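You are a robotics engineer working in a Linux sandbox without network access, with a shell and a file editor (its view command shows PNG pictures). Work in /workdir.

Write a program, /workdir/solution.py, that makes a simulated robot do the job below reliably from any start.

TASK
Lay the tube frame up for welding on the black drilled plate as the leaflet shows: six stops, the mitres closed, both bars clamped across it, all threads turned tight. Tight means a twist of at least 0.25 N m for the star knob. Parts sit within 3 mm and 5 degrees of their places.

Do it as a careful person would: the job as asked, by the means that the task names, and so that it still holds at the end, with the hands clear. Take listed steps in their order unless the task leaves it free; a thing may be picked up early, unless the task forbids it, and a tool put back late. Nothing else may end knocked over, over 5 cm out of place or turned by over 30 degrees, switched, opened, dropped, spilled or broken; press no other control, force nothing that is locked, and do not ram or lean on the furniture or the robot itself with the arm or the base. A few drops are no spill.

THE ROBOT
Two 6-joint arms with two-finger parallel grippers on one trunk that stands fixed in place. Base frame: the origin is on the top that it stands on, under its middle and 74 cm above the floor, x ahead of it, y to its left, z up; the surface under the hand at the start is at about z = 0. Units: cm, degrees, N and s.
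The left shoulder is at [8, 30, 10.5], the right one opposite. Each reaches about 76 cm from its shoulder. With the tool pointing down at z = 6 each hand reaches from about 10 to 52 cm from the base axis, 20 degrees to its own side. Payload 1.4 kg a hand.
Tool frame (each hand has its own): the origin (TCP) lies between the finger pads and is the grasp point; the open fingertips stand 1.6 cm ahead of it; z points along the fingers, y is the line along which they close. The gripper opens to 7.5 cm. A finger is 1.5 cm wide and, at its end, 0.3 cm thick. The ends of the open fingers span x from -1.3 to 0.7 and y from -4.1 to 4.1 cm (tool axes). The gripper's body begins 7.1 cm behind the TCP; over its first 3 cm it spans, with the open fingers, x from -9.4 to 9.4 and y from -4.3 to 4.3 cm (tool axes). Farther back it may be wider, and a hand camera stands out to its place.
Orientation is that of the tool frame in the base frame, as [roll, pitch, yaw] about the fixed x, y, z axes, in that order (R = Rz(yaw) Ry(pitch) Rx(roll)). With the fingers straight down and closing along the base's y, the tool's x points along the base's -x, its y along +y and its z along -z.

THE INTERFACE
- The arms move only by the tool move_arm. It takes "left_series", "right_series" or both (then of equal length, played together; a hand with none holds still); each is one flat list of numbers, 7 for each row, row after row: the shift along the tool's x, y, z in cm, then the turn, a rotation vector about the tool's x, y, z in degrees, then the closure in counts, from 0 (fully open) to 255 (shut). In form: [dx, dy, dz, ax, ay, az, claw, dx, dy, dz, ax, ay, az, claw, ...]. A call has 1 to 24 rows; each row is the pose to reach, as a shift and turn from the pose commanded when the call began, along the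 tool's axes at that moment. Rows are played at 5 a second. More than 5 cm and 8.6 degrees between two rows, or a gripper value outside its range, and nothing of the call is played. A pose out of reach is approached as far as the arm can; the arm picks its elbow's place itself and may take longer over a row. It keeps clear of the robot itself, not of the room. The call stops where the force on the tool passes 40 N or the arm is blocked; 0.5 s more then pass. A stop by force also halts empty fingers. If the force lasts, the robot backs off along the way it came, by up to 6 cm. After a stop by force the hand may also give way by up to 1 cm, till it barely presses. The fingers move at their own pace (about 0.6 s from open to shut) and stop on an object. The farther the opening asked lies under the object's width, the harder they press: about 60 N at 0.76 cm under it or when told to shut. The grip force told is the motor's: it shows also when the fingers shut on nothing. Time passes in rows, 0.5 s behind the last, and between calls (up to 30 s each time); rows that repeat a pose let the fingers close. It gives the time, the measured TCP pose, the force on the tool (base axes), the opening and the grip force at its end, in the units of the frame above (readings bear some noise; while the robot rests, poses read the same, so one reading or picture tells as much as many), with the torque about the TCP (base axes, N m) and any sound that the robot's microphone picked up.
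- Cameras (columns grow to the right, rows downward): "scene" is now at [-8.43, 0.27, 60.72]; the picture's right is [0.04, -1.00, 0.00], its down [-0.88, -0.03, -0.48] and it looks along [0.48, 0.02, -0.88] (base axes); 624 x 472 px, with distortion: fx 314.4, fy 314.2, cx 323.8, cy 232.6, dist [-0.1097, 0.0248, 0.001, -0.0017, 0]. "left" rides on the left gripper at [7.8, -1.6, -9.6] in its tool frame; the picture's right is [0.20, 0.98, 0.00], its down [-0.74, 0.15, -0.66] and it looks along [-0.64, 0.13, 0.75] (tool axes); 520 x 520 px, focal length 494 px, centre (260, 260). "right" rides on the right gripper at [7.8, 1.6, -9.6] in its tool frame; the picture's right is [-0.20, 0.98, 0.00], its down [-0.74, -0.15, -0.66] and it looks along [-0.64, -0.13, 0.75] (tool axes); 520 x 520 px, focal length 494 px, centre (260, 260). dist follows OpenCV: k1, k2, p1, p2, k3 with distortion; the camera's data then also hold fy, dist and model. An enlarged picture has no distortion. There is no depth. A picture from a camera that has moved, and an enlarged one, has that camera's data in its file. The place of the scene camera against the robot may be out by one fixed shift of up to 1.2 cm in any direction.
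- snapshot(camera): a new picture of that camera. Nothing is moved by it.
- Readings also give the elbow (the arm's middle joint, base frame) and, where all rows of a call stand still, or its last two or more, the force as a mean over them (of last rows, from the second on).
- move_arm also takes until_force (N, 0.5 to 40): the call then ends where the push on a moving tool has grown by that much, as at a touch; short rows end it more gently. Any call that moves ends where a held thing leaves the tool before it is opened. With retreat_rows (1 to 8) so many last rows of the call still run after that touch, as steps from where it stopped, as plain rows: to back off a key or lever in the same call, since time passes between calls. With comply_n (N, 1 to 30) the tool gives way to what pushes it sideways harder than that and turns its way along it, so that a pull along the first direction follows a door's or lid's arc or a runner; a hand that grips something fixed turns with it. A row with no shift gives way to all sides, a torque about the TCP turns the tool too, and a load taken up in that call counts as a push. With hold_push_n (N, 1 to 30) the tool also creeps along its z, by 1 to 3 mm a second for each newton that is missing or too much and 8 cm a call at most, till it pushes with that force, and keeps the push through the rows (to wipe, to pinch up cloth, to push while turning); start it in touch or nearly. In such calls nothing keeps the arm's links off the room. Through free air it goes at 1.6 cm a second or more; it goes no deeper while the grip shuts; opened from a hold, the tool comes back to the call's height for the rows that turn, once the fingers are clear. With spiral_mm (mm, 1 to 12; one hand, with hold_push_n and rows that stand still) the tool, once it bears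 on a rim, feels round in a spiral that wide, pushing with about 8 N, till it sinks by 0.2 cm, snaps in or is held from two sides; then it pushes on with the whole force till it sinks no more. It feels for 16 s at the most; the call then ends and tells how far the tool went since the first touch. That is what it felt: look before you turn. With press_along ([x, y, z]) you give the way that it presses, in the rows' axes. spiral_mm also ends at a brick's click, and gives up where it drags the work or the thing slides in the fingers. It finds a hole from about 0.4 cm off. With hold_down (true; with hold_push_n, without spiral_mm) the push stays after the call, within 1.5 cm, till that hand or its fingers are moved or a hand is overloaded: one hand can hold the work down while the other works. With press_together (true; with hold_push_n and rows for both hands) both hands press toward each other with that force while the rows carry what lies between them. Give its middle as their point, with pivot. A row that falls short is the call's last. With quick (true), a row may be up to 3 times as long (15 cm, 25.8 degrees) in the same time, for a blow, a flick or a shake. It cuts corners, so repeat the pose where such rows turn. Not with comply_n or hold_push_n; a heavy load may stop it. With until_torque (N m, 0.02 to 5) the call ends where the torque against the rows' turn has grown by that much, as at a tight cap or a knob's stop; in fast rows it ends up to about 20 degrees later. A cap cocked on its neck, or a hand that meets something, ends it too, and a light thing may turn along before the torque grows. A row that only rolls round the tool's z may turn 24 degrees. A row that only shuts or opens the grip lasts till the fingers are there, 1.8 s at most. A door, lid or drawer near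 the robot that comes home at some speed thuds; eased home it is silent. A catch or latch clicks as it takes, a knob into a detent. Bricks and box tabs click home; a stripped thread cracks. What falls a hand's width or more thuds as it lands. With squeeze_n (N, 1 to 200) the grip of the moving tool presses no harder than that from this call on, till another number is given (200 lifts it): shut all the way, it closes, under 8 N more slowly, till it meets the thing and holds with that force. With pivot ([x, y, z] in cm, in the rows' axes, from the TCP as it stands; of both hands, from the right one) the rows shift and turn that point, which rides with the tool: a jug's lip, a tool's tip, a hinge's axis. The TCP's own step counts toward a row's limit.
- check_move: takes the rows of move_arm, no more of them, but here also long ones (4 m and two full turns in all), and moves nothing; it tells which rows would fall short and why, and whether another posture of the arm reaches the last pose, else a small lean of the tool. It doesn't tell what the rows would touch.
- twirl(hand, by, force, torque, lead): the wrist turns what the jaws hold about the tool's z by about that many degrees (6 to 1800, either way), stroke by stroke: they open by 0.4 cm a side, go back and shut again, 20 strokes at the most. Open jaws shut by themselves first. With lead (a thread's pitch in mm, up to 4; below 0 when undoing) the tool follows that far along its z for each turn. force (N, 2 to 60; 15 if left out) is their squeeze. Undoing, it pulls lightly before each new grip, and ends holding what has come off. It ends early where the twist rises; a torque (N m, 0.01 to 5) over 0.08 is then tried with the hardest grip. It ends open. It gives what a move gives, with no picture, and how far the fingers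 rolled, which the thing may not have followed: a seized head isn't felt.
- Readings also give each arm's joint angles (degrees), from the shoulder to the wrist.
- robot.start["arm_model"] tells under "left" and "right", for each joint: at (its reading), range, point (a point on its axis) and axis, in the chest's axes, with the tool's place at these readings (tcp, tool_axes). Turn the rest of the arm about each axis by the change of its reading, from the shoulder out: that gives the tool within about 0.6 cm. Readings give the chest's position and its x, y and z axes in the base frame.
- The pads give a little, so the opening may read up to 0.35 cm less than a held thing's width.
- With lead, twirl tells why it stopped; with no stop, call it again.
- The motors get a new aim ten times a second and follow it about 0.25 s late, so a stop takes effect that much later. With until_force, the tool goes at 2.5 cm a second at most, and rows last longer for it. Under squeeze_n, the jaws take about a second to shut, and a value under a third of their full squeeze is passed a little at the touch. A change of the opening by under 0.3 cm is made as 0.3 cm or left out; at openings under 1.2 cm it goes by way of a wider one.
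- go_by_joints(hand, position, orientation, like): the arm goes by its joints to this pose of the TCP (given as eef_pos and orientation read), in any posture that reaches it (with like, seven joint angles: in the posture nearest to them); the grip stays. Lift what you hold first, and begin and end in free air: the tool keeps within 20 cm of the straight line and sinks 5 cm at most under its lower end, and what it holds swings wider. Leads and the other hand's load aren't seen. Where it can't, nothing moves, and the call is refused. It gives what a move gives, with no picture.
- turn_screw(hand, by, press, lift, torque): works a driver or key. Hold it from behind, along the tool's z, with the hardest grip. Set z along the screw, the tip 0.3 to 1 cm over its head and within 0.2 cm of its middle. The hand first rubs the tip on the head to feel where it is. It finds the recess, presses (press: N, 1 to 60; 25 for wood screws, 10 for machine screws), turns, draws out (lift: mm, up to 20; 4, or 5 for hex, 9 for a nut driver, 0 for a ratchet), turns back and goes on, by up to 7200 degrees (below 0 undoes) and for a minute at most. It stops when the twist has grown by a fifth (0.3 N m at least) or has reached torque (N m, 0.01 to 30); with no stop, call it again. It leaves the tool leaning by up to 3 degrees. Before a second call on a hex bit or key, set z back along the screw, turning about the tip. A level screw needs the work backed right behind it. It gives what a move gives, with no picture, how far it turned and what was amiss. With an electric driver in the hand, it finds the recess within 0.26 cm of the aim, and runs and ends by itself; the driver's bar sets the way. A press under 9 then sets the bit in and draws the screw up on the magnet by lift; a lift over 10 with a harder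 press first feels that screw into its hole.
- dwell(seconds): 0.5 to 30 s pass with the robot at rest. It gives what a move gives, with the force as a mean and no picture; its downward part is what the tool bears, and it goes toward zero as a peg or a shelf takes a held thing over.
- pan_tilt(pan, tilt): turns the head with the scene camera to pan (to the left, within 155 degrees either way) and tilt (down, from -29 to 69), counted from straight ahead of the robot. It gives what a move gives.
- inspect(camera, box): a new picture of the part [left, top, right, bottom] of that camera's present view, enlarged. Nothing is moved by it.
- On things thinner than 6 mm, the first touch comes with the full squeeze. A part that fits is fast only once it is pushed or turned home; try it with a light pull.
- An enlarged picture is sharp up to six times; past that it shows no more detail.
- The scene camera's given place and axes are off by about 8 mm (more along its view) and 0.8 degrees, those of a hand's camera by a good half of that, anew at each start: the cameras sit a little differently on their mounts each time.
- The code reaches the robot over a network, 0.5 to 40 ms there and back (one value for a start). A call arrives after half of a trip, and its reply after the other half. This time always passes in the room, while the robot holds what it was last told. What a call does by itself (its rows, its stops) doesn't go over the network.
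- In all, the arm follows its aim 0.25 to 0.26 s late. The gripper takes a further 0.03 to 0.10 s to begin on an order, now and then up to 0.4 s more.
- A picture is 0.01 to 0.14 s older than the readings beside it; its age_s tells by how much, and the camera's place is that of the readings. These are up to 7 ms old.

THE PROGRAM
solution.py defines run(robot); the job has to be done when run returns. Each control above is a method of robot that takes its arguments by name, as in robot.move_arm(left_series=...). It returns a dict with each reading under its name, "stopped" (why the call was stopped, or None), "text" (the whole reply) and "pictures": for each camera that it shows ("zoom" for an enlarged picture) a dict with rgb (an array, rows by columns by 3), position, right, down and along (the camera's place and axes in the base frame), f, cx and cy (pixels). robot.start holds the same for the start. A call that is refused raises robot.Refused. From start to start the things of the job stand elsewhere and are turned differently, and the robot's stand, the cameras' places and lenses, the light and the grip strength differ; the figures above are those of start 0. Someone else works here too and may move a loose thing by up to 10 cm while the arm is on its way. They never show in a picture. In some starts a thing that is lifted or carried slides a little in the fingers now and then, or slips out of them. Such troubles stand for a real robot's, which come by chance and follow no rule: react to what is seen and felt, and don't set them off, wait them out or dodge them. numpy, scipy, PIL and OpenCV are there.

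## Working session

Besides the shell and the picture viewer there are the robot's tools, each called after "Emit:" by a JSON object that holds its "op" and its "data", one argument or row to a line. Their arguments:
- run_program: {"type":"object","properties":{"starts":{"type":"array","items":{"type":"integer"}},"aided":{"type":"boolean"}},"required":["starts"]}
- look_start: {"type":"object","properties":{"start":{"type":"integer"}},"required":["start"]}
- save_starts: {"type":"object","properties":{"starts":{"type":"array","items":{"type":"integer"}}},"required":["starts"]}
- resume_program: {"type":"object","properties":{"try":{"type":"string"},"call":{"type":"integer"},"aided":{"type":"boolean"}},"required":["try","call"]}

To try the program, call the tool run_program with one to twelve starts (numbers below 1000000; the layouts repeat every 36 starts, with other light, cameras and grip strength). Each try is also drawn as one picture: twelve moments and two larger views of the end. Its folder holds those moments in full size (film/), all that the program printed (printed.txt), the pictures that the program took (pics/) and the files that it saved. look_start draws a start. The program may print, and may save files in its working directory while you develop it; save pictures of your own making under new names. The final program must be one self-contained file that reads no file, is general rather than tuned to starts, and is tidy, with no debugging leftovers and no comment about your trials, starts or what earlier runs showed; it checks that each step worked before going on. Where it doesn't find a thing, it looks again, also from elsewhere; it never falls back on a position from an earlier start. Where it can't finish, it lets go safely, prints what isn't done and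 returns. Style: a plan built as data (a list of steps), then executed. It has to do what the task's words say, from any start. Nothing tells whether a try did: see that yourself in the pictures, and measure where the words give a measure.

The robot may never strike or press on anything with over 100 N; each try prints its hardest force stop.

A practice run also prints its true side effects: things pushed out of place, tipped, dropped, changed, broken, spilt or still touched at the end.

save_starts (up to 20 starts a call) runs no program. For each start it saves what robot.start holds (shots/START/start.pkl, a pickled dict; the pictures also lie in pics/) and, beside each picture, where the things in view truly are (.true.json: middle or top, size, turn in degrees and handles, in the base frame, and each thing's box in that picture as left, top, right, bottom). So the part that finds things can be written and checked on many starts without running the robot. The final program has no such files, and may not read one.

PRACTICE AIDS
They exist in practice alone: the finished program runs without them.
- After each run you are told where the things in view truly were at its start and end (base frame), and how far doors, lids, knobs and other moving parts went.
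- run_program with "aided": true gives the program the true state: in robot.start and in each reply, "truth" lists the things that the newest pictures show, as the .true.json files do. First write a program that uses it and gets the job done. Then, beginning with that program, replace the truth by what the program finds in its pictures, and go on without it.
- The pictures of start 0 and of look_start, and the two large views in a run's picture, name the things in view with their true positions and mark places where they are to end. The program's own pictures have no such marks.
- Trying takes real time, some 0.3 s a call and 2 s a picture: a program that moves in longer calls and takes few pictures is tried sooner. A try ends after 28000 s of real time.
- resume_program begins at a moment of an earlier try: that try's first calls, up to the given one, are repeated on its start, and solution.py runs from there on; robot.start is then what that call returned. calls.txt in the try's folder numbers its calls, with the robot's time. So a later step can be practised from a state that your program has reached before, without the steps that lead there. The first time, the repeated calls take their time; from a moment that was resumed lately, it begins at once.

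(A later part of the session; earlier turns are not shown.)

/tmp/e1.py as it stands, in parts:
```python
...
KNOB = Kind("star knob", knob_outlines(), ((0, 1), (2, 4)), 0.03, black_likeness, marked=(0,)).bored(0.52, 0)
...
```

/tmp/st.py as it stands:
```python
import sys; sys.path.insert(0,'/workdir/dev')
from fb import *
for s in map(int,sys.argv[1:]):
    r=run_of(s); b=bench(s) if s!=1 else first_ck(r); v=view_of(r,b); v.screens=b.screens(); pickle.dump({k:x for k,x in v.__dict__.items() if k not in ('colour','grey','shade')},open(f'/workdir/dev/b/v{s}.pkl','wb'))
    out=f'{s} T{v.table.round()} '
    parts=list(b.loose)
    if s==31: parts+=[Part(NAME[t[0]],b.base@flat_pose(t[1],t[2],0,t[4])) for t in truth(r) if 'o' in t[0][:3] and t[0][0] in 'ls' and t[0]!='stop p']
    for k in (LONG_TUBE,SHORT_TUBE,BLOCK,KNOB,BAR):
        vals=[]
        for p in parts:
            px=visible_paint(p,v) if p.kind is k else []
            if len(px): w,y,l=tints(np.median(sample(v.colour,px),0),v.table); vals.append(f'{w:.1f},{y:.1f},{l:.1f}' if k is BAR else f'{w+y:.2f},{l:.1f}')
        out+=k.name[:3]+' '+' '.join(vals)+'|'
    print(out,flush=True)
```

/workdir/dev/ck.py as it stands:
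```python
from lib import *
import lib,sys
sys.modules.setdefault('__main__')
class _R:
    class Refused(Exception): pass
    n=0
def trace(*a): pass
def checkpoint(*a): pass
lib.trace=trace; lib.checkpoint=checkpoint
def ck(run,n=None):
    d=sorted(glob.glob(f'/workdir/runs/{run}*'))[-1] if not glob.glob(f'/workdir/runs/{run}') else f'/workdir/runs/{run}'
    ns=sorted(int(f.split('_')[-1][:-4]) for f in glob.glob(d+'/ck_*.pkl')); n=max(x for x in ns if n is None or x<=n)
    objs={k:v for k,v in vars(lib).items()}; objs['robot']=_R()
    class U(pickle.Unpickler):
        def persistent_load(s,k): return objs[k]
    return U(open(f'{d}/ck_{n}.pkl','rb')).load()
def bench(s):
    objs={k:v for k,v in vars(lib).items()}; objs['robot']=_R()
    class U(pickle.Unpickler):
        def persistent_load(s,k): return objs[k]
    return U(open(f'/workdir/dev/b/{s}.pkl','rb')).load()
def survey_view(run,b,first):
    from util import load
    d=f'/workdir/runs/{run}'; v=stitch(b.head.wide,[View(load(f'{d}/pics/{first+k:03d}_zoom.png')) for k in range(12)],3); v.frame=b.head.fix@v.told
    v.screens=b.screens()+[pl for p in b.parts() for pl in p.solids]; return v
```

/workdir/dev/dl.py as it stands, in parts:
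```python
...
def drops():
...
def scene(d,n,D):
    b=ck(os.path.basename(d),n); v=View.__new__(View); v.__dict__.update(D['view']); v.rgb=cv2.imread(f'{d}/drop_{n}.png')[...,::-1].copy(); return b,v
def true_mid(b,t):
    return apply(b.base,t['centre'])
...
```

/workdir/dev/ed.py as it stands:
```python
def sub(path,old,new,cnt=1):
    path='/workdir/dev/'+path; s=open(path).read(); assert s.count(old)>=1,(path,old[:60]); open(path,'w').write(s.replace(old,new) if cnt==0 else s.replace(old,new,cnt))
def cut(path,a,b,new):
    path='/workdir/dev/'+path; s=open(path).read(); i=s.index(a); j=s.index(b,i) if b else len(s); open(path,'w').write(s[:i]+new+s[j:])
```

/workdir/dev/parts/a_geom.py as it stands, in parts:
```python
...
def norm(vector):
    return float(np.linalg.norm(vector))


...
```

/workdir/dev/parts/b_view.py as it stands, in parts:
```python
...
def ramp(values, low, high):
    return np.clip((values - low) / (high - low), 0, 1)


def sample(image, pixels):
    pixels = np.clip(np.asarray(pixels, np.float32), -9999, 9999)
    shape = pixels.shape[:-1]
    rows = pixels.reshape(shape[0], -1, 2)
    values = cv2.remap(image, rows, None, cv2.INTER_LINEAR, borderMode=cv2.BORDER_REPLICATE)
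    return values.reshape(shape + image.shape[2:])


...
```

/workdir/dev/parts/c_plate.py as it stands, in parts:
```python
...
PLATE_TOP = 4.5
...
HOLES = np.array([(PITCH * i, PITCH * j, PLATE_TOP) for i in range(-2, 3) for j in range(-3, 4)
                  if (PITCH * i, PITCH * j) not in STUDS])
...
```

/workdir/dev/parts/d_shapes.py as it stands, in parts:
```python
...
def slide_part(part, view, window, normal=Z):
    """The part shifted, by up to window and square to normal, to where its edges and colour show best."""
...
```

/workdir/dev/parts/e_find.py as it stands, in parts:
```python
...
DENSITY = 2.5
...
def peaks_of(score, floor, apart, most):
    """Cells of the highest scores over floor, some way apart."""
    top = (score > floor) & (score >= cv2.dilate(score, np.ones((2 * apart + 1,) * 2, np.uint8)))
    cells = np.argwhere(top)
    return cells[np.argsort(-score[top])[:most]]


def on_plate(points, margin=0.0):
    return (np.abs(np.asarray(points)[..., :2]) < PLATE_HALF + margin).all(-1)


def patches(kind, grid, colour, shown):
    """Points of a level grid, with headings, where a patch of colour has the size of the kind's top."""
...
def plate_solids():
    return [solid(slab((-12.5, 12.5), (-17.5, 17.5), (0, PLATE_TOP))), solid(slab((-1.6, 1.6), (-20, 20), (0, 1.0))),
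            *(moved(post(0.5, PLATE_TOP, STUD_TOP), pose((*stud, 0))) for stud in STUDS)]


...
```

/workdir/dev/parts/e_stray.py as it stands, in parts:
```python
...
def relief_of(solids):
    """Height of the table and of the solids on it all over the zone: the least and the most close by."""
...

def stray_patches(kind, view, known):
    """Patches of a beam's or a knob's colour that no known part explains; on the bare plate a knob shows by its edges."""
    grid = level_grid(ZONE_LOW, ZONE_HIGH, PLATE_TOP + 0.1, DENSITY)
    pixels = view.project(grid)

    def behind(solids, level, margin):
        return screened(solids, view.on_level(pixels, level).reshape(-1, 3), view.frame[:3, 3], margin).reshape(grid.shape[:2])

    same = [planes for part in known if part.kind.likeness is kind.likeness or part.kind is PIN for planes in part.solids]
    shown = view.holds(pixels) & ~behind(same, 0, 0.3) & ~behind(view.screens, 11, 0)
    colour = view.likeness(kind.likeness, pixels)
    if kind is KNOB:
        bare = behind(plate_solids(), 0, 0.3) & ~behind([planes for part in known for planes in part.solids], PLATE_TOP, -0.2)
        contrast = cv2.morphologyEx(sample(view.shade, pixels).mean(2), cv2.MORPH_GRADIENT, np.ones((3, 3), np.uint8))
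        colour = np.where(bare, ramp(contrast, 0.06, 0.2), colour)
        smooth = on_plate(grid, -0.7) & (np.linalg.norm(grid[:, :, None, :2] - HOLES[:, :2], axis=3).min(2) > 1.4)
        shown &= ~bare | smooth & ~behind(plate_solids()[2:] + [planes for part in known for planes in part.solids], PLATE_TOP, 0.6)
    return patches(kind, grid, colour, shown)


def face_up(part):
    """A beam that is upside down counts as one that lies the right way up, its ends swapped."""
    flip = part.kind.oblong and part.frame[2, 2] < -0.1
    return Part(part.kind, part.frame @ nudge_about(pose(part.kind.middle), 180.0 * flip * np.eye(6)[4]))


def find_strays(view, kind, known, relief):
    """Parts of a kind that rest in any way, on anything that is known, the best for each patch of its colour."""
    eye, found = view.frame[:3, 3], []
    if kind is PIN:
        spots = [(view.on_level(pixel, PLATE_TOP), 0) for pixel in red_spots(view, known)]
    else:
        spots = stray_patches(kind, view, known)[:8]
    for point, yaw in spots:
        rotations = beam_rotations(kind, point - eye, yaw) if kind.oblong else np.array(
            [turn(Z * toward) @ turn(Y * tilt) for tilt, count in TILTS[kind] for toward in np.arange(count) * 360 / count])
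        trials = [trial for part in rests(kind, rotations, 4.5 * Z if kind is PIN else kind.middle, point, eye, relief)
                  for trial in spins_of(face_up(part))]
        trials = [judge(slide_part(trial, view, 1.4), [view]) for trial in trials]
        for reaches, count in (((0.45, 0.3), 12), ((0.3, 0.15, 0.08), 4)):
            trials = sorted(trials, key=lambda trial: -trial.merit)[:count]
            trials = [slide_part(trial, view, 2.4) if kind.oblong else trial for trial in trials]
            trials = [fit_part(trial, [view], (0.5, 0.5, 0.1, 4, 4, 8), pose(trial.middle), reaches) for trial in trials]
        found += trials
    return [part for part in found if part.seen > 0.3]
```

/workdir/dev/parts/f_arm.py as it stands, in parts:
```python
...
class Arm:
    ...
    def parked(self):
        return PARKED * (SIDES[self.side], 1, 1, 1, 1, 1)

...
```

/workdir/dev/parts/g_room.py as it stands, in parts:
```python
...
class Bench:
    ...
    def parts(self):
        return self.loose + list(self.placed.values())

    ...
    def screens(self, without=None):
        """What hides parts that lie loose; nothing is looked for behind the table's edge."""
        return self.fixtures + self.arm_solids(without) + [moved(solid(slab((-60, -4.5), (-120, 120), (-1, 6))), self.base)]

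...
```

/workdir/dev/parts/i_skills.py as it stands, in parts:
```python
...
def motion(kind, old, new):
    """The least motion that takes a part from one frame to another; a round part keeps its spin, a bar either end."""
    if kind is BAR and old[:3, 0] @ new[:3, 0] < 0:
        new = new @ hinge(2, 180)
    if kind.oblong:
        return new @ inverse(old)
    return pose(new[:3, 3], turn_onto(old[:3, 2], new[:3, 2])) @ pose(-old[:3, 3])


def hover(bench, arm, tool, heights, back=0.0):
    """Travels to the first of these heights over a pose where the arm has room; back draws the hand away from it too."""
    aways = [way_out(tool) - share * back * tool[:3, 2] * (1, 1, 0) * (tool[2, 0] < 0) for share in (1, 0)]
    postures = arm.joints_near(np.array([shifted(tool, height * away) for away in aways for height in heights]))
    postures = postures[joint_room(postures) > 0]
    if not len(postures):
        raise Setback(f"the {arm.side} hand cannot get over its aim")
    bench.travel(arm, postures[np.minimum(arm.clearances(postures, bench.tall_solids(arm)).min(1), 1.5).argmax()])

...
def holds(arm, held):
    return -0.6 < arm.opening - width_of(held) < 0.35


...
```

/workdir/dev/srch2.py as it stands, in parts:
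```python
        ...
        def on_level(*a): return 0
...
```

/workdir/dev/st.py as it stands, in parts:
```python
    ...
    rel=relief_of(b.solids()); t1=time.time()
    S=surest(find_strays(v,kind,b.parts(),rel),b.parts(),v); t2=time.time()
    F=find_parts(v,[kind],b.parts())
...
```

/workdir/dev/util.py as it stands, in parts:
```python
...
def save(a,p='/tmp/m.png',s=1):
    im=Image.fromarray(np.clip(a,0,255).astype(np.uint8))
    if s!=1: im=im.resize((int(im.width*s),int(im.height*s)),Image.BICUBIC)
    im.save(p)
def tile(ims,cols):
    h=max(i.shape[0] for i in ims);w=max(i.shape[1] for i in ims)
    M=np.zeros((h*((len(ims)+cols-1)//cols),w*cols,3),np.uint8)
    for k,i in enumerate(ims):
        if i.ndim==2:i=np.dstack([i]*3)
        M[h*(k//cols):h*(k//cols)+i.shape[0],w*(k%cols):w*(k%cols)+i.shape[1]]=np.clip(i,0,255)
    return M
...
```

```bash
cd /workdir/dev; cat > /tmp/e4.py <<'E'
import sys; sys.path.insert(0,'/workdir/dev')
from ed import *
P='parts/e_stray.py'
cut(P,'''    if kind is KNOB:
        bare''','def face_up','''    if kind.oblong:
        return patches(kind, grid, colour, shown)
    solids = [planes for part in known for planes in part.solids]
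    bare = behind(plate_solids(), 0, 0.3) & ~behind(solids, PLATE_TOP, -0.2)
    contrast = cv2.morphologyEx(sample(view.shade, pixels).mean(2), cv2.MORPH_GRADIENT, np.ones((2, 2), np.uint8))
    smooth = on_plate(grid, -0.6) & (np.linalg.norm(grid[:, :, None, :2] - HOLES[:, :2], axis=3).min(2) > 1.35)
    shown &= ~bare | smooth & ~behind(plate_solids()[2:] + solids, PLATE_TOP, 0.5)
    sums, counts = (cv2.GaussianBlur(np.float32(layer), (0, 0), DENSITY)
                    for layer in (np.where(bare, ramp(contrast, 0.05, 0.15), colour) * shown, shown))
    return [(grid[tuple(cell)], 0) for cell in peaks_of(sums / (counts + 0.2), 0.25, 3, 12)]


''')
sub(P,"stray_patches(kind, view, known)[:8]","stray_patches(kind, view, known)[:10]")
sub(P,"slide_part(trial, view, 1.4)","slide_part(trial, view, 1.6)")
E
python3 /tmp/e4.py; (OMP_NUM_THREADS=1 python3 st.py knob 0 > /tmp/o0 2>&1 &  OMP_NUM_THREADS=1 python3 st.py knob 1 > /tmp/o1 2>&1; wait); cat /tmp/o0 /tmp/o1 | cut -c1-150
```

```text
126 470 star  t 0 z 6.0 0+17s | | flat | else [0.7, 0.5]
159 535 star  t 180 z 1.5 0+16s | | flat | else [0.82, 0.82]
162 366 star  t 68 z 6.0 0+19s | | flat | else [0.73, 0.5]
170 297 star  t 60 z 6.2 0+12s | | flat | else [0.36, 0.36]
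171 524 star  t 0 z 1.5 0+17s | m0.85 s0.86 c0.99 t1 err [ 0.5 -0.1 -0.1] | flat m0.87 s0.87 c0.99 t0 err [ 0.5 -0.  -0. ] | else [0.69, 0.58]
173 392 star  t 0 z 10.8 0+12s | | flat | else [0.68, 0.45]
174 306 star  t 180 z 6.0 0+10s | | flat m0.62 s0.67 c0.97 t0 err [-0.9 -0.4 -0. ] | else [0.7, 0.45]
176 429 star  t 180 z 1.5 0+19s | | flat | else [0.48, 0.43]
177 328 star  t 90 z 2.0 0+19s | | flat m0.65 s0.65 c0.99 t0 err [-1.1 -0.3 -0.5] | else [0.69, 0.46]
178 534 star  t 180 z 1.5 0+17s | | flat m0.65 s0.65 c1.00 t0 err [-0.8 -0.7 -0. ] | else [0.91, 0.42]
179 461 star  t 180 z 1.5 0+15s | | flat | else [0.55, 0.53]
159 500 star  t 180 z 1.5 0+17s | | flat | else [0.86, 0.85]
162 329 star  t 0 z 2.9 0+19s | | flat | else [0.66, 0.5]
165 743 star  t 0 z 6.0 0+17s | | flat | else [0.67, 0.4]
170 335 star  t 180 z 1.5 0+12s | | flat | else [0.58, 0.41]
171 555 star  t 180 z 1.5 0+17s | m0.89 s0.89 c0.97 t179 err [ 0.6 -0.3 -0.2] | flat | else [0.65, 0.64]
173 424 star  t 0 z 6.0 0+11s | | flat m0.64 s0.76 c0.71 t0 err [-0.8 -0.1 -0. ] | else [0.64, 0.5]
174 339 star  t 180 z 1.5 0+11s | m0.95 s0.95 c0.97 t178 err [ 0.4 -0.5 -0.2] | flat | else [0.73, 0.52]
176 464 star  t 180 z 1.5 0+18s | | flat | else [0.49, 0.42]
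178 500 star  t 60 z 1.7 0+18s | m0.92 s0.94 c0.97 t63 err [-0.1 -1.2 -0.1] | flat | else [0.46, 0.37]
179 427 star  t 0 z 4.3 0+16s | | flat | else [0.71, 0.56]
```

```bash
cd /workdir/dev; cat > /tmp/e4.py <<'E'
import sys; sys.path.insert(0,'/workdir/dev')
from ed import *
P='parts/e_stray.py'
cut(P,'''    sums, counts = (cv2.G''','def face_up','''    layers = np.dstack([np.where(bare, ramp(contrast, 0.05, 0.15), colour) * shown, shown]).astype(np.float32)
    near, far = (cv2.GaussianBlur(layers, (0, 0), width * DENSITY) for width in (1, 3))
    score = near[..., 0] / (near[..., 1] + 0.2) - far[..., 0] / (far[..., 1] + 0.02)
    global DBG; DBG = layers, score
    return [(grid[tuple(cell)], 0) for cell in peaks_of(score, 0.15, 3, 12)]


''')
E
python3 /tmp/e4.py; cat > /tmp/a.py <<'E'
import sys; sys.path.insert(0,'/workdir/dev')
from dl import *
ims=[]
for d,n,t,D in drops():
    if f'{d[-3:]}/{n}' not in ('126/470','174/306','165/743','162/366'): continue
    b,v=scene(d,n,D); m=true_mid(b,t)
    for a in b.arms.values(): a.q=a.parked.copy()
    v.screens=b.screens()+[pl for p in b.parts() for pl in p.solids]
    P=stray_patches(KNOB,v,b.parts()); L,s=lib.DBG
    print(d[-3:],m,[p[:2].round().tolist() for p,_ in P])
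    im=np.dstack([L[...,0]*255,np.clip(s,0,1)*400,L[...,1]*120])[::-1,::-1]; ims.append(cv2.resize(im,None,fx=2.3,fy=2.3,interpolation=0))
save(tile(ims,2))
E
OMP_NUM_THREADS=1 python3 /tmp/a.py
```

```text
126 [ 1.446 -7.792  6.   ] [[1.0, -7.0], [-42.0, -9.0], [-33.0, 1.0], [34.0, 63.0], [-42.0, 7.0], [-31.0, -26.0], [-30.0, 63.0], [7.0, 5.0], [22.0, 63.0], [3.0, -63.0], [-4.0, -63.0], [-8.0, 5.0]]
162 [ 9.909 -1.322  6.   ] [[-2.0, -37.0], [-10.0, 63.0], [34.0, 63.0], [-42.0, 7.0], [-42.0, -9.0], [-32.0, 1.0], [11.0, -1.0], [-12.0, 42.0], [20.0, 63.0], [13.0, 63.0], [10.0, -63.0], [-6.0, -63.0]]
165 [ 12.109 -16.154   6.   ] [[7.0, -26.0], [32.0, 63.0], [-19.0, 63.0], [18.0, 63.0], [-42.0, 7.0], [6.0, 63.0], [-2.0, 63.0], [-32.0, 22.0], [-11.0, 63.0], [-14.0, 63.0], [6.0, 8.0], [10.0, -16.0]]
174 [ 4.919 -9.743  6.   ] [[32.0, -63.0], [-42.0, -19.0], [-42.0, -3.0], [-12.0, 39.0], [6.0, -9.0], [19.0, -63.0], [4.0, -10.0], [14.0, 23.0], [35.0, 63.0], [-8.0, 55.0], [-31.0, -36.0], [-20.0, -63.0]]
```

View /tmp/m.png

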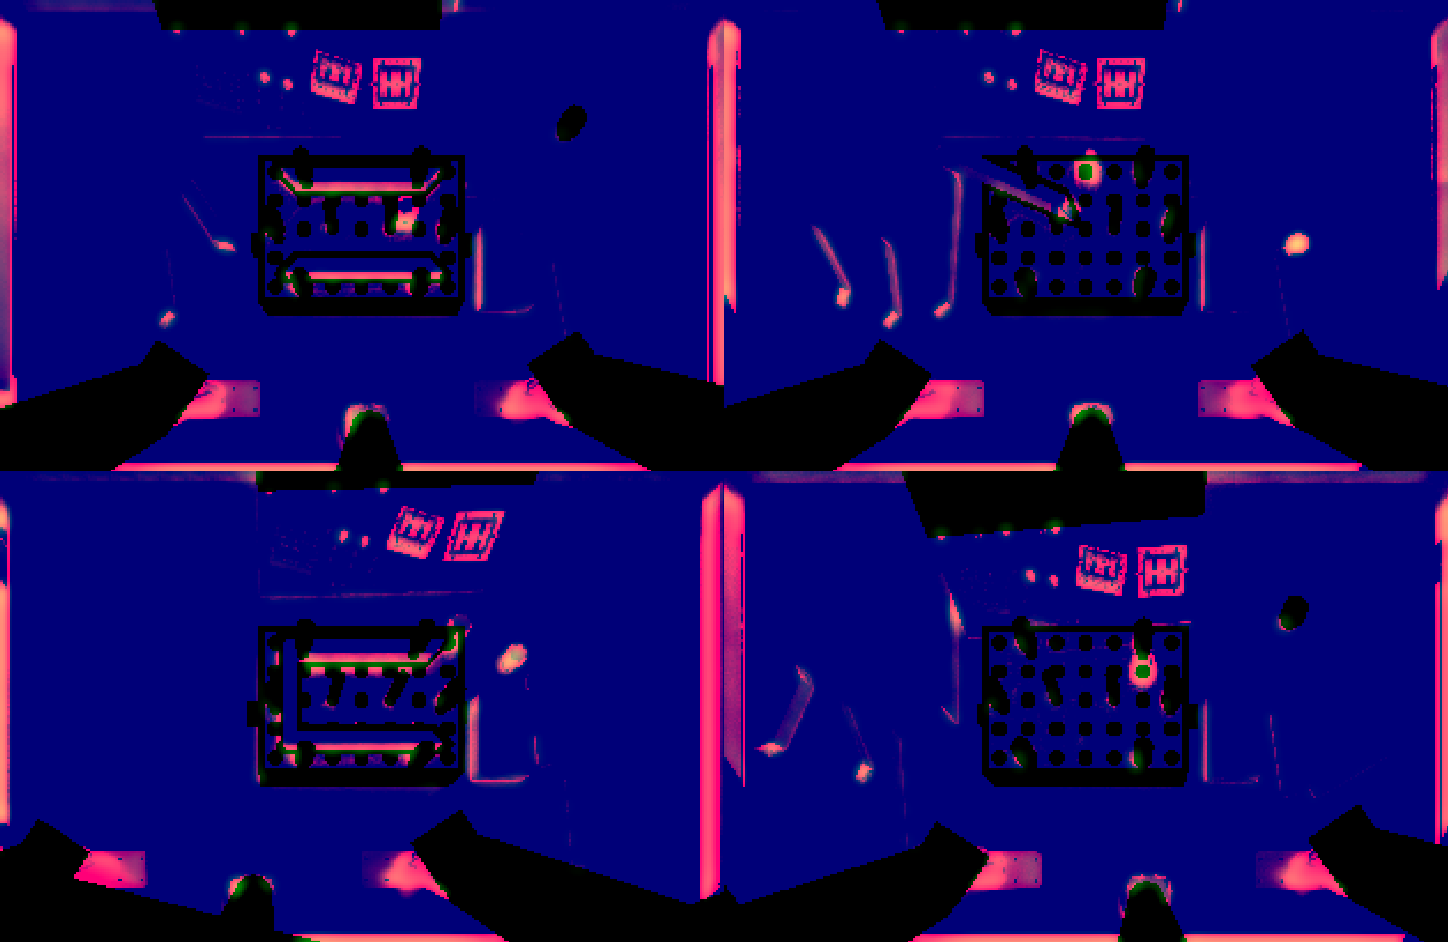

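```bash
cd /workdir/dev; cat > /tmp/e4.py <<'E'
import sys; sys.path.insert(0,'/workdir/dev')
from ed import *
P='parts/e_stray.py'
sub(P,"    global DBG; DBG = layers, score\n","")
sub(P,"def stray_patches(kind, view, known):","def stray_patches(kind, view, known, blinds):")
sub(P,"shown = view.holds(pixels) & ~behind(same, 0, 0.3) & ~behind(view.screens, 11, 0)","shown = view.holds(pixels) & ~behind(same, 0, 0.3) & ~behind(blinds, 1, 1) & (np.abs(view.on_level(pixels, 0)[..., 1]) < 59)")
sub(P,"def find_strays(view, kind, known, relief):","def find_strays(view, kind, known, blinds):")
sub(P,"stray_patches(kind, view, known)[:10]","stray_patches(kind, view, known, blinds)[:8]")
sub(P,"    eye, found = view.frame[:3, 3], []\n","    eye, found = view.frame[:3, 3], []\n    relief = relief_of(plate_solids() + [planes for part in known for planes in part.solids])\n")
sub('st.py',"find_strays(v,kind,b.parts(),rel)","find_strays(v,kind,b.parts(),b.screens()[4:])")
E
python3 /tmp/e4.py; (OMP_NUM_THREADS=1 python3 st.py knob 0 > /tmp/o0 2>&1 &  OMP_NUM_THREADS=1 python3 st.py knob 1 > /tmp/o1 2>&1; wait); cat /tmp/o0 /tmp/o1 | cut -c1-150;  (OMP_NUM_THREADS=1 python3 st.py bar 0 > /tmp/o0 2>&1 &  OMP_NUM_THREADS=1 python3 st.py bar 1 > /tmp/o1 2>&1; wait); cat /tmp/o0 /tmp/o1 | cut -c1-170; (OMP_NUM_THREADS=1 python3 st.py tube 0 > /tmp/o0 2>&1 &  OMP_NUM_THREADS=1 python3 st.py tube 1 > /tmp/o1 2>&1; wait); cat /tmp/o0 /tmp/o1 | cut -c1-170
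```

```text
126 470 star  t 0 z 6.0 0+11s | m0.78 s0.87 c0.78 t3 err [ 0.1  0.2 -0. ] | flat | else [0.75, 0.68]
159 535 star  t 180 z 1.5 0+15s | m0.88 s0.88 c1.00 t179 err [ 0.1 -0.2 -0.3] | flat | else [0.95, 0.79]
162 366 star  t 68 z 6.0 0+19s | m0.84 s0.84 c0.92 t59 err [-0.4  0.7  0.2] | flat | else [0.89, 0.66]
170 297 star  t 60 z 6.2 0+25s | m0.90 s0.90 c0.97 t61 err [-0.1  0.3 -0.1] | flat | else [0.54, 0.51]
171 524 star  t 0 z 1.5 0+18s | m0.85 s0.86 c0.99 t1 err [ 0.5 -0.1 -0.1] | flat m0.87 s0.87 c0.99 t0 err [ 0.5 -0.  -0. ] | else [0.8, 0.8]
173 392 star  t 0 z 10.8 0+17s | m0.66 s0.67 c0.88 t128 err [ 3.6 -3.3 -4. ] | flat | else [0.86, 0.79]
174 306 star  t 180 z 6.0 0+12s | m0.93 s0.95 c0.93 t177 err [ 0.2 -0.4 -0.1] | flat m0.62 s0.67 c0.97 t0 err [-0.9 -0.4 -0. ] | else [0.56, 0.5]
176 429 star  t 180 z 1.5 0+17s | m0.89 s0.89 c0.99 t177 err [ 0.7 -1.  -0.2] | flat | else [0.62, 0.6]
177 328 star  t 90 z 2.0 0+19s | m0.67 s0.67 c0.92 t30 err [-1.7  0.2  0. ] | flat m0.65 s0.65 c0.99 t0 err [-1.1 -0.3 -0.5] | else [0.65, 0.39]
178 534 star  t 180 z 1.5 0+16s | m0.85 s0.85 c1.00 t178 err [ 0.1 -0.8 -0.2] | flat m0.65 s0.65 c1.00 t0 err [-0.8 -0.7 -0. ] | else [0.91, 0.71]
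179 461 star  t 180 z 1.5 0+14s | m0.97 s0.97 c0.97 t179 err [-0.8 -0.7 -0.3] | flat | else [0.85, 0.79]
159 500 star  t 180 z 1.5 0+14s | m0.95 s0.95 c1.00 t179 err [ 0.2 -0.2 -0.3] | flat | else [0.79, 0.78]
162 329 star  t 0 z 2.9 0+19s | m0.91 s0.98 c1.00 t3 err [ 0.3  0.4 -0.2] | flat | else [0.47, 0.46]
165 743 star  t 0 z 6.0 0+17s | m0.62 s0.64 c0.81 t122 err [-4.4  2.4  1.2] | flat | else [0.89, 0.8]
170 335 star  t 180 z 1.5 0+20s | m0.86 s0.86 c1.00 t178 err [-0.3  0.2 -0.1] | flat | else [0.9, 0.54]
171 555 star  t 180 z 1.5 0+16s | m0.89 s0.89 c0.97 t179 err [ 0.6 -0.3 -0.2] | flat | else [0.83, 0.81]
173 424 star  t 0 z 6.0 0+18s | m0.68 s0.70 c0.92 t178 err [-3.1  1.1 -0.1] | flat m0.64 s0.76 c0.71 t0 err [-0.8 -0.1 -0. ] | else [0.78, 0.72]
174 339 star  t 180 z 1.5 0+18s | m0.95 s0.95 c0.97 t178 err [ 0.4 -0.5 -0.2] | flat | else [0.59, 0.53]
176 464 star  t 180 z 1.5 0+17s | m0.84 s0.84 c0.99 t176 err [ 0.7 -1.1 -0.2] | flat | else [0.88, 0.62]
178 500 star  t 60 z 1.7 0+18s | m0.92 s0.94 c0.97 t63 err [-0.1 -1.2 -0.1] | flat | else [0.74, 0.73]
179 427 star  t 0 z 4.3 0+16s | m0.87 s0.97 c0.77 t3 err [-0.9 -0.6 -0.2] | flat | else [0.74, 0.72]
159 466 clamp t 14 z 2.7 0+2s | m1.00 s1.00 c0.97 t15 err [-0.3 -0.1  0.3] | flat | else []
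165 773 clamp t 160 z 1.1 0+10s | m0.59 s0.64 c0.90 t61 err [-6.1  3.2  4.9] | flat m0.47 s0.69 c0.99 t0 err [-1.2  0.3 -0.4] | else []
170 468 clamp t 3 z 10.8 0+5s | m0.56 s0.83 c0.99 t7 err [ 1.2  0.4 -1.5] | flat | else [0.41]
173 457 clamp t 0 z 5.2 0+5s | m0.96 s0.99 c0.97 t0 err [-0.7 -0.1 -0.1] | flat m0.96 s0.99 c0.97 t0 err [-0.8 -0.1 -0. ] | else []
174 471 clamp t 170 z 6.7 0+6s | m0.96 s0.96 c0.97 t10 err [-0.  -0.5  0.2] | flat | else [0.97]
176 564 clamp t 0 z 7.7 0+6s | m0.93 s0.96 c0.96 t1 err [ 0.3 -0.9  0.4] | flat | else [0.92]
177 443 clamp t 93 z 6.1 0+5s | m0.95 s0.95 c0.99 t87 err [-1.   0.1 -0. ] | flat m0.38 s0.61 c0.89 t0 err [ 4.   0.  -5.4] | else [0.88]
178 566 clamp t 13 z 7.1 0+10s | m0.89 s0.98 c0.95 t2 err [-4.   2.5  0.7] | flat | else [0.27, 0.19]
179 562 clamp t 180 z 7.7 0+5s | m0.85 s0.85 c0.95 t1 err [-1.2 -0.6  0.4] | flat | else [0.95, 0.2]
159 570 clamp t 0 z 0.7 0+3s | m0.94 s0.98 c0.98 t1 err [ 0.3 -0.3 -0.3] | flat m0.96 s0.99 c0.97 t0 err [ 0.1 -0.2 -0.1] | else [0.99, 0.1]
170 400 clamp t 90 z 7.8 0+2s | m0.58 s0.73 c0.99 t77 err [ 0.2  0.9 -1.8] | flat | else []
171 586 clamp t 68 z 1.5 0+11s | m0.54 s0.69 c0.99 t75 err [1.2 2.4 4.7] | flat | else []
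174 406 clamp t 17 z 3.1 0+4s | m0.98 s0.99 c0.95 t17 err [ 0.3 -0.5 -0.3] | flat | else []
176 497 clamp t 10 z 2.2 0+2s | m0.98 s0.99 c0.97 t11 err [ 0.5 -1.  -0.1] | flat m0.40 s0.70 c0.89 t0 err [ 1.6 -1.6 -1.5] | else []
177 410 clamp t 15 z 7.3 0+3s | m0.99 s0.99 c0.95 t15 err [-1.2  0.1  0. ] | flat | else []
178 469 clamp t 0 z 7.7 0+8s | m0.89 s0.96 c0.95 t2 err [-0.2 -1.   0. ] | flat | else [0.14]
179 495 clamp t 11 z 6.5 0+5s | m0.95 s0.98 c0.97 t11 err [-1.  -0.6  0.1] | flat | else [0.21]
162 297 long  t 90 z 5.8 0+8s | | flat m0.57 s0.76 c0.89 t0 err [-0.7  0.4 -0. ] | else [0.43]
170 366 long  t 167 z 4.2 0+7s | | flat m0.52 s0.73 c0.94 t0 err [ 2.5  0.3 -2.9] | else [0.45, 0.44]
170 500 short t 0 z 1.3 0+8s | | flat m0.96 s0.96 c0.85 t0 err [-0.5  0.3 -0.1] | else [0.51, 0.45]
173 492 short t 0 z 1.3 0+9s | | flat m0.90 s0.96 c0.88 t0 err [-0.6 -0.1 -0.1] | else [0.46, 0.44]
174 437 short t 0 z 1.3 0+9s | m0.37 s0.64 c0.96 t5 err [-2.  -2.9  0.4] | flat m0.72 s0.89 c0.85 t0 err [-0.1 -0.6 -0. ] | else [0.37, 0.33]
176 396 short t 12 z 7.3 0+10s | m0.87 s0.94 c0.93 t10 err [ 0.7 -0.9  0. ] | flat m0.70 s0.91 c0.89 t0 err [ 2.2 -1.3 -1.5] | else [0.48, 0.47]
177 293 long  t 0 z 5.8 0+12s | | flat m0.92 s0.99 c0.98 t0 err [-1.   0.1 -0.1] | else [0.36, 0.28]
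177 476 short t 0 z 1.3 0+22s | m0.92 s1.00 c0.89 t1 err [-1.3  0.   0.2] | flat m0.89 s1.00 c0.89 t0 err [-1.1  0.1 -0.1] | else [0.74, 0.61]
179 526 short t 0 z 1.3 0+8s | m0.94 s0.95 c0.85 t0 err [-0.8 -0.5 -0.2] | flat m0.94 s0.95 c0.85 t0 err [-0.9 -0.6 -0.1] | else [0.46, 0.44]
170 264 long  t 90 z 5.8 0+8s | | flat | else [0.45, 0.45]
170 433 short t 3 z 8.6 0+8s | m0.78 s0.82 c0.90 t90 err [ 1.   0.2 -1.5] | flat | else [0.74, 0.46]
173 358 short t 90 z 1.3 0+9s | m0.82 s0.94 c0.99 t89 err [-0.7 -0.1  0.1] | flat m0.47 s0.74 c0.95 t0 err [-0.5 -0.1 -0.1] | else [0.48, 0.33]
174 370 long  t 0 z 5.8 0+8s | | flat m0.92 s0.97 c0.96 t0 err [ 0.  -0.4 -0.1] | else [0.42, 0.4]
174 502 short t 0 z 1.3 0+9s | | flat m0.89 s0.94 c0.85 t0 err [-0.1 -0.5 -0.1] | else [0.46, 0.37]
176 530 short t 0 z 1.3 0+10s | m0.96 s0.96 c0.86 t3 err [ 0.8 -1.   0.2] | flat m0.92 s0.94 c0.86 t0 err [ 0.9 -0.9 -0.1] | else [0.85, 0.46]
177 377 long  t 180 z 1.3 0+12s | m0.97 s0.99 c0.91 t1 err [-1.   0.2 -0.1] | flat m0.91 s0.98 c0.91 t0 err [-1.   0.1 -0.1] | else [0.31, 0.27]
179 393 short t 0 z 1.3 0+12s | m0.95 s0.98 c0.86 t1 err [-0.9 -0.5 -0.1] | flat m0.95 s0.98 c0.86 t0 err [-0.9 -0.5 -0.1] | else [0.55, 0.45]
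```

```bash
cd /workdir/dev; ls; wc -l parts/*; cat build.sh; nproc
```

```text
b
body.py
build.sh
cal1.py
cal2.py
cal3.py
cal4.py
cal5.py
cal6.py
ck.py
crop.py
dl.py
ed.py
exp1.py
exp10.py
exp11.py
exp12.py
exp2.py
exp3.py
exp4.py
exp5.py
exp6.py
exp7.py
exp8.py
exp9.py
expA.py
expB.py
expD.py
expD2.py
expE.py
expK.py
expK2.py
expS.py
exph.py
fb.py
harness.py
keep.py
keep2.py
keep3.py
keep4.py
keep5.py
keep6.py
keep7.py
kin0.py
lag.py
lib.py
mock.py
mont.py
pano.py
parktest.py
parts
parts_bak1
parts_bak2
parts_bak3
parts_bak4
parts_bak5
parts_bak6
parts_bak7
parts_bak8
parts_bak9
plan2.py
plansim.py
plantest.py
srch.py
srch2.py
srch3.py
st.py
survlib.py
t1.py
tr.py
util.py
vw.py
why.py
why2.py
wind.py
   292 parts/a_geom.py
   152 parts/b_view.py
   131 parts/c_plate.py
   225 parts/d_shapes.py
   184 parts/e_find.py
    94 parts/e_stray.py
   350 parts/f_arm.py
   216 parts/g_room.py
   387 parts/h_grips.py
   544 parts/i_skills.py
   240 parts/j_plan.py
  2815 total
#!/bin/bash
# usage: build.sh [experiment file]
cd /workdir/dev; cat parts/*.py $@ > ../solution.py; python3 -c "import ast;ast.parse(open('/workdir/solution.py').read())"; wc -l ../solution.py
2
```

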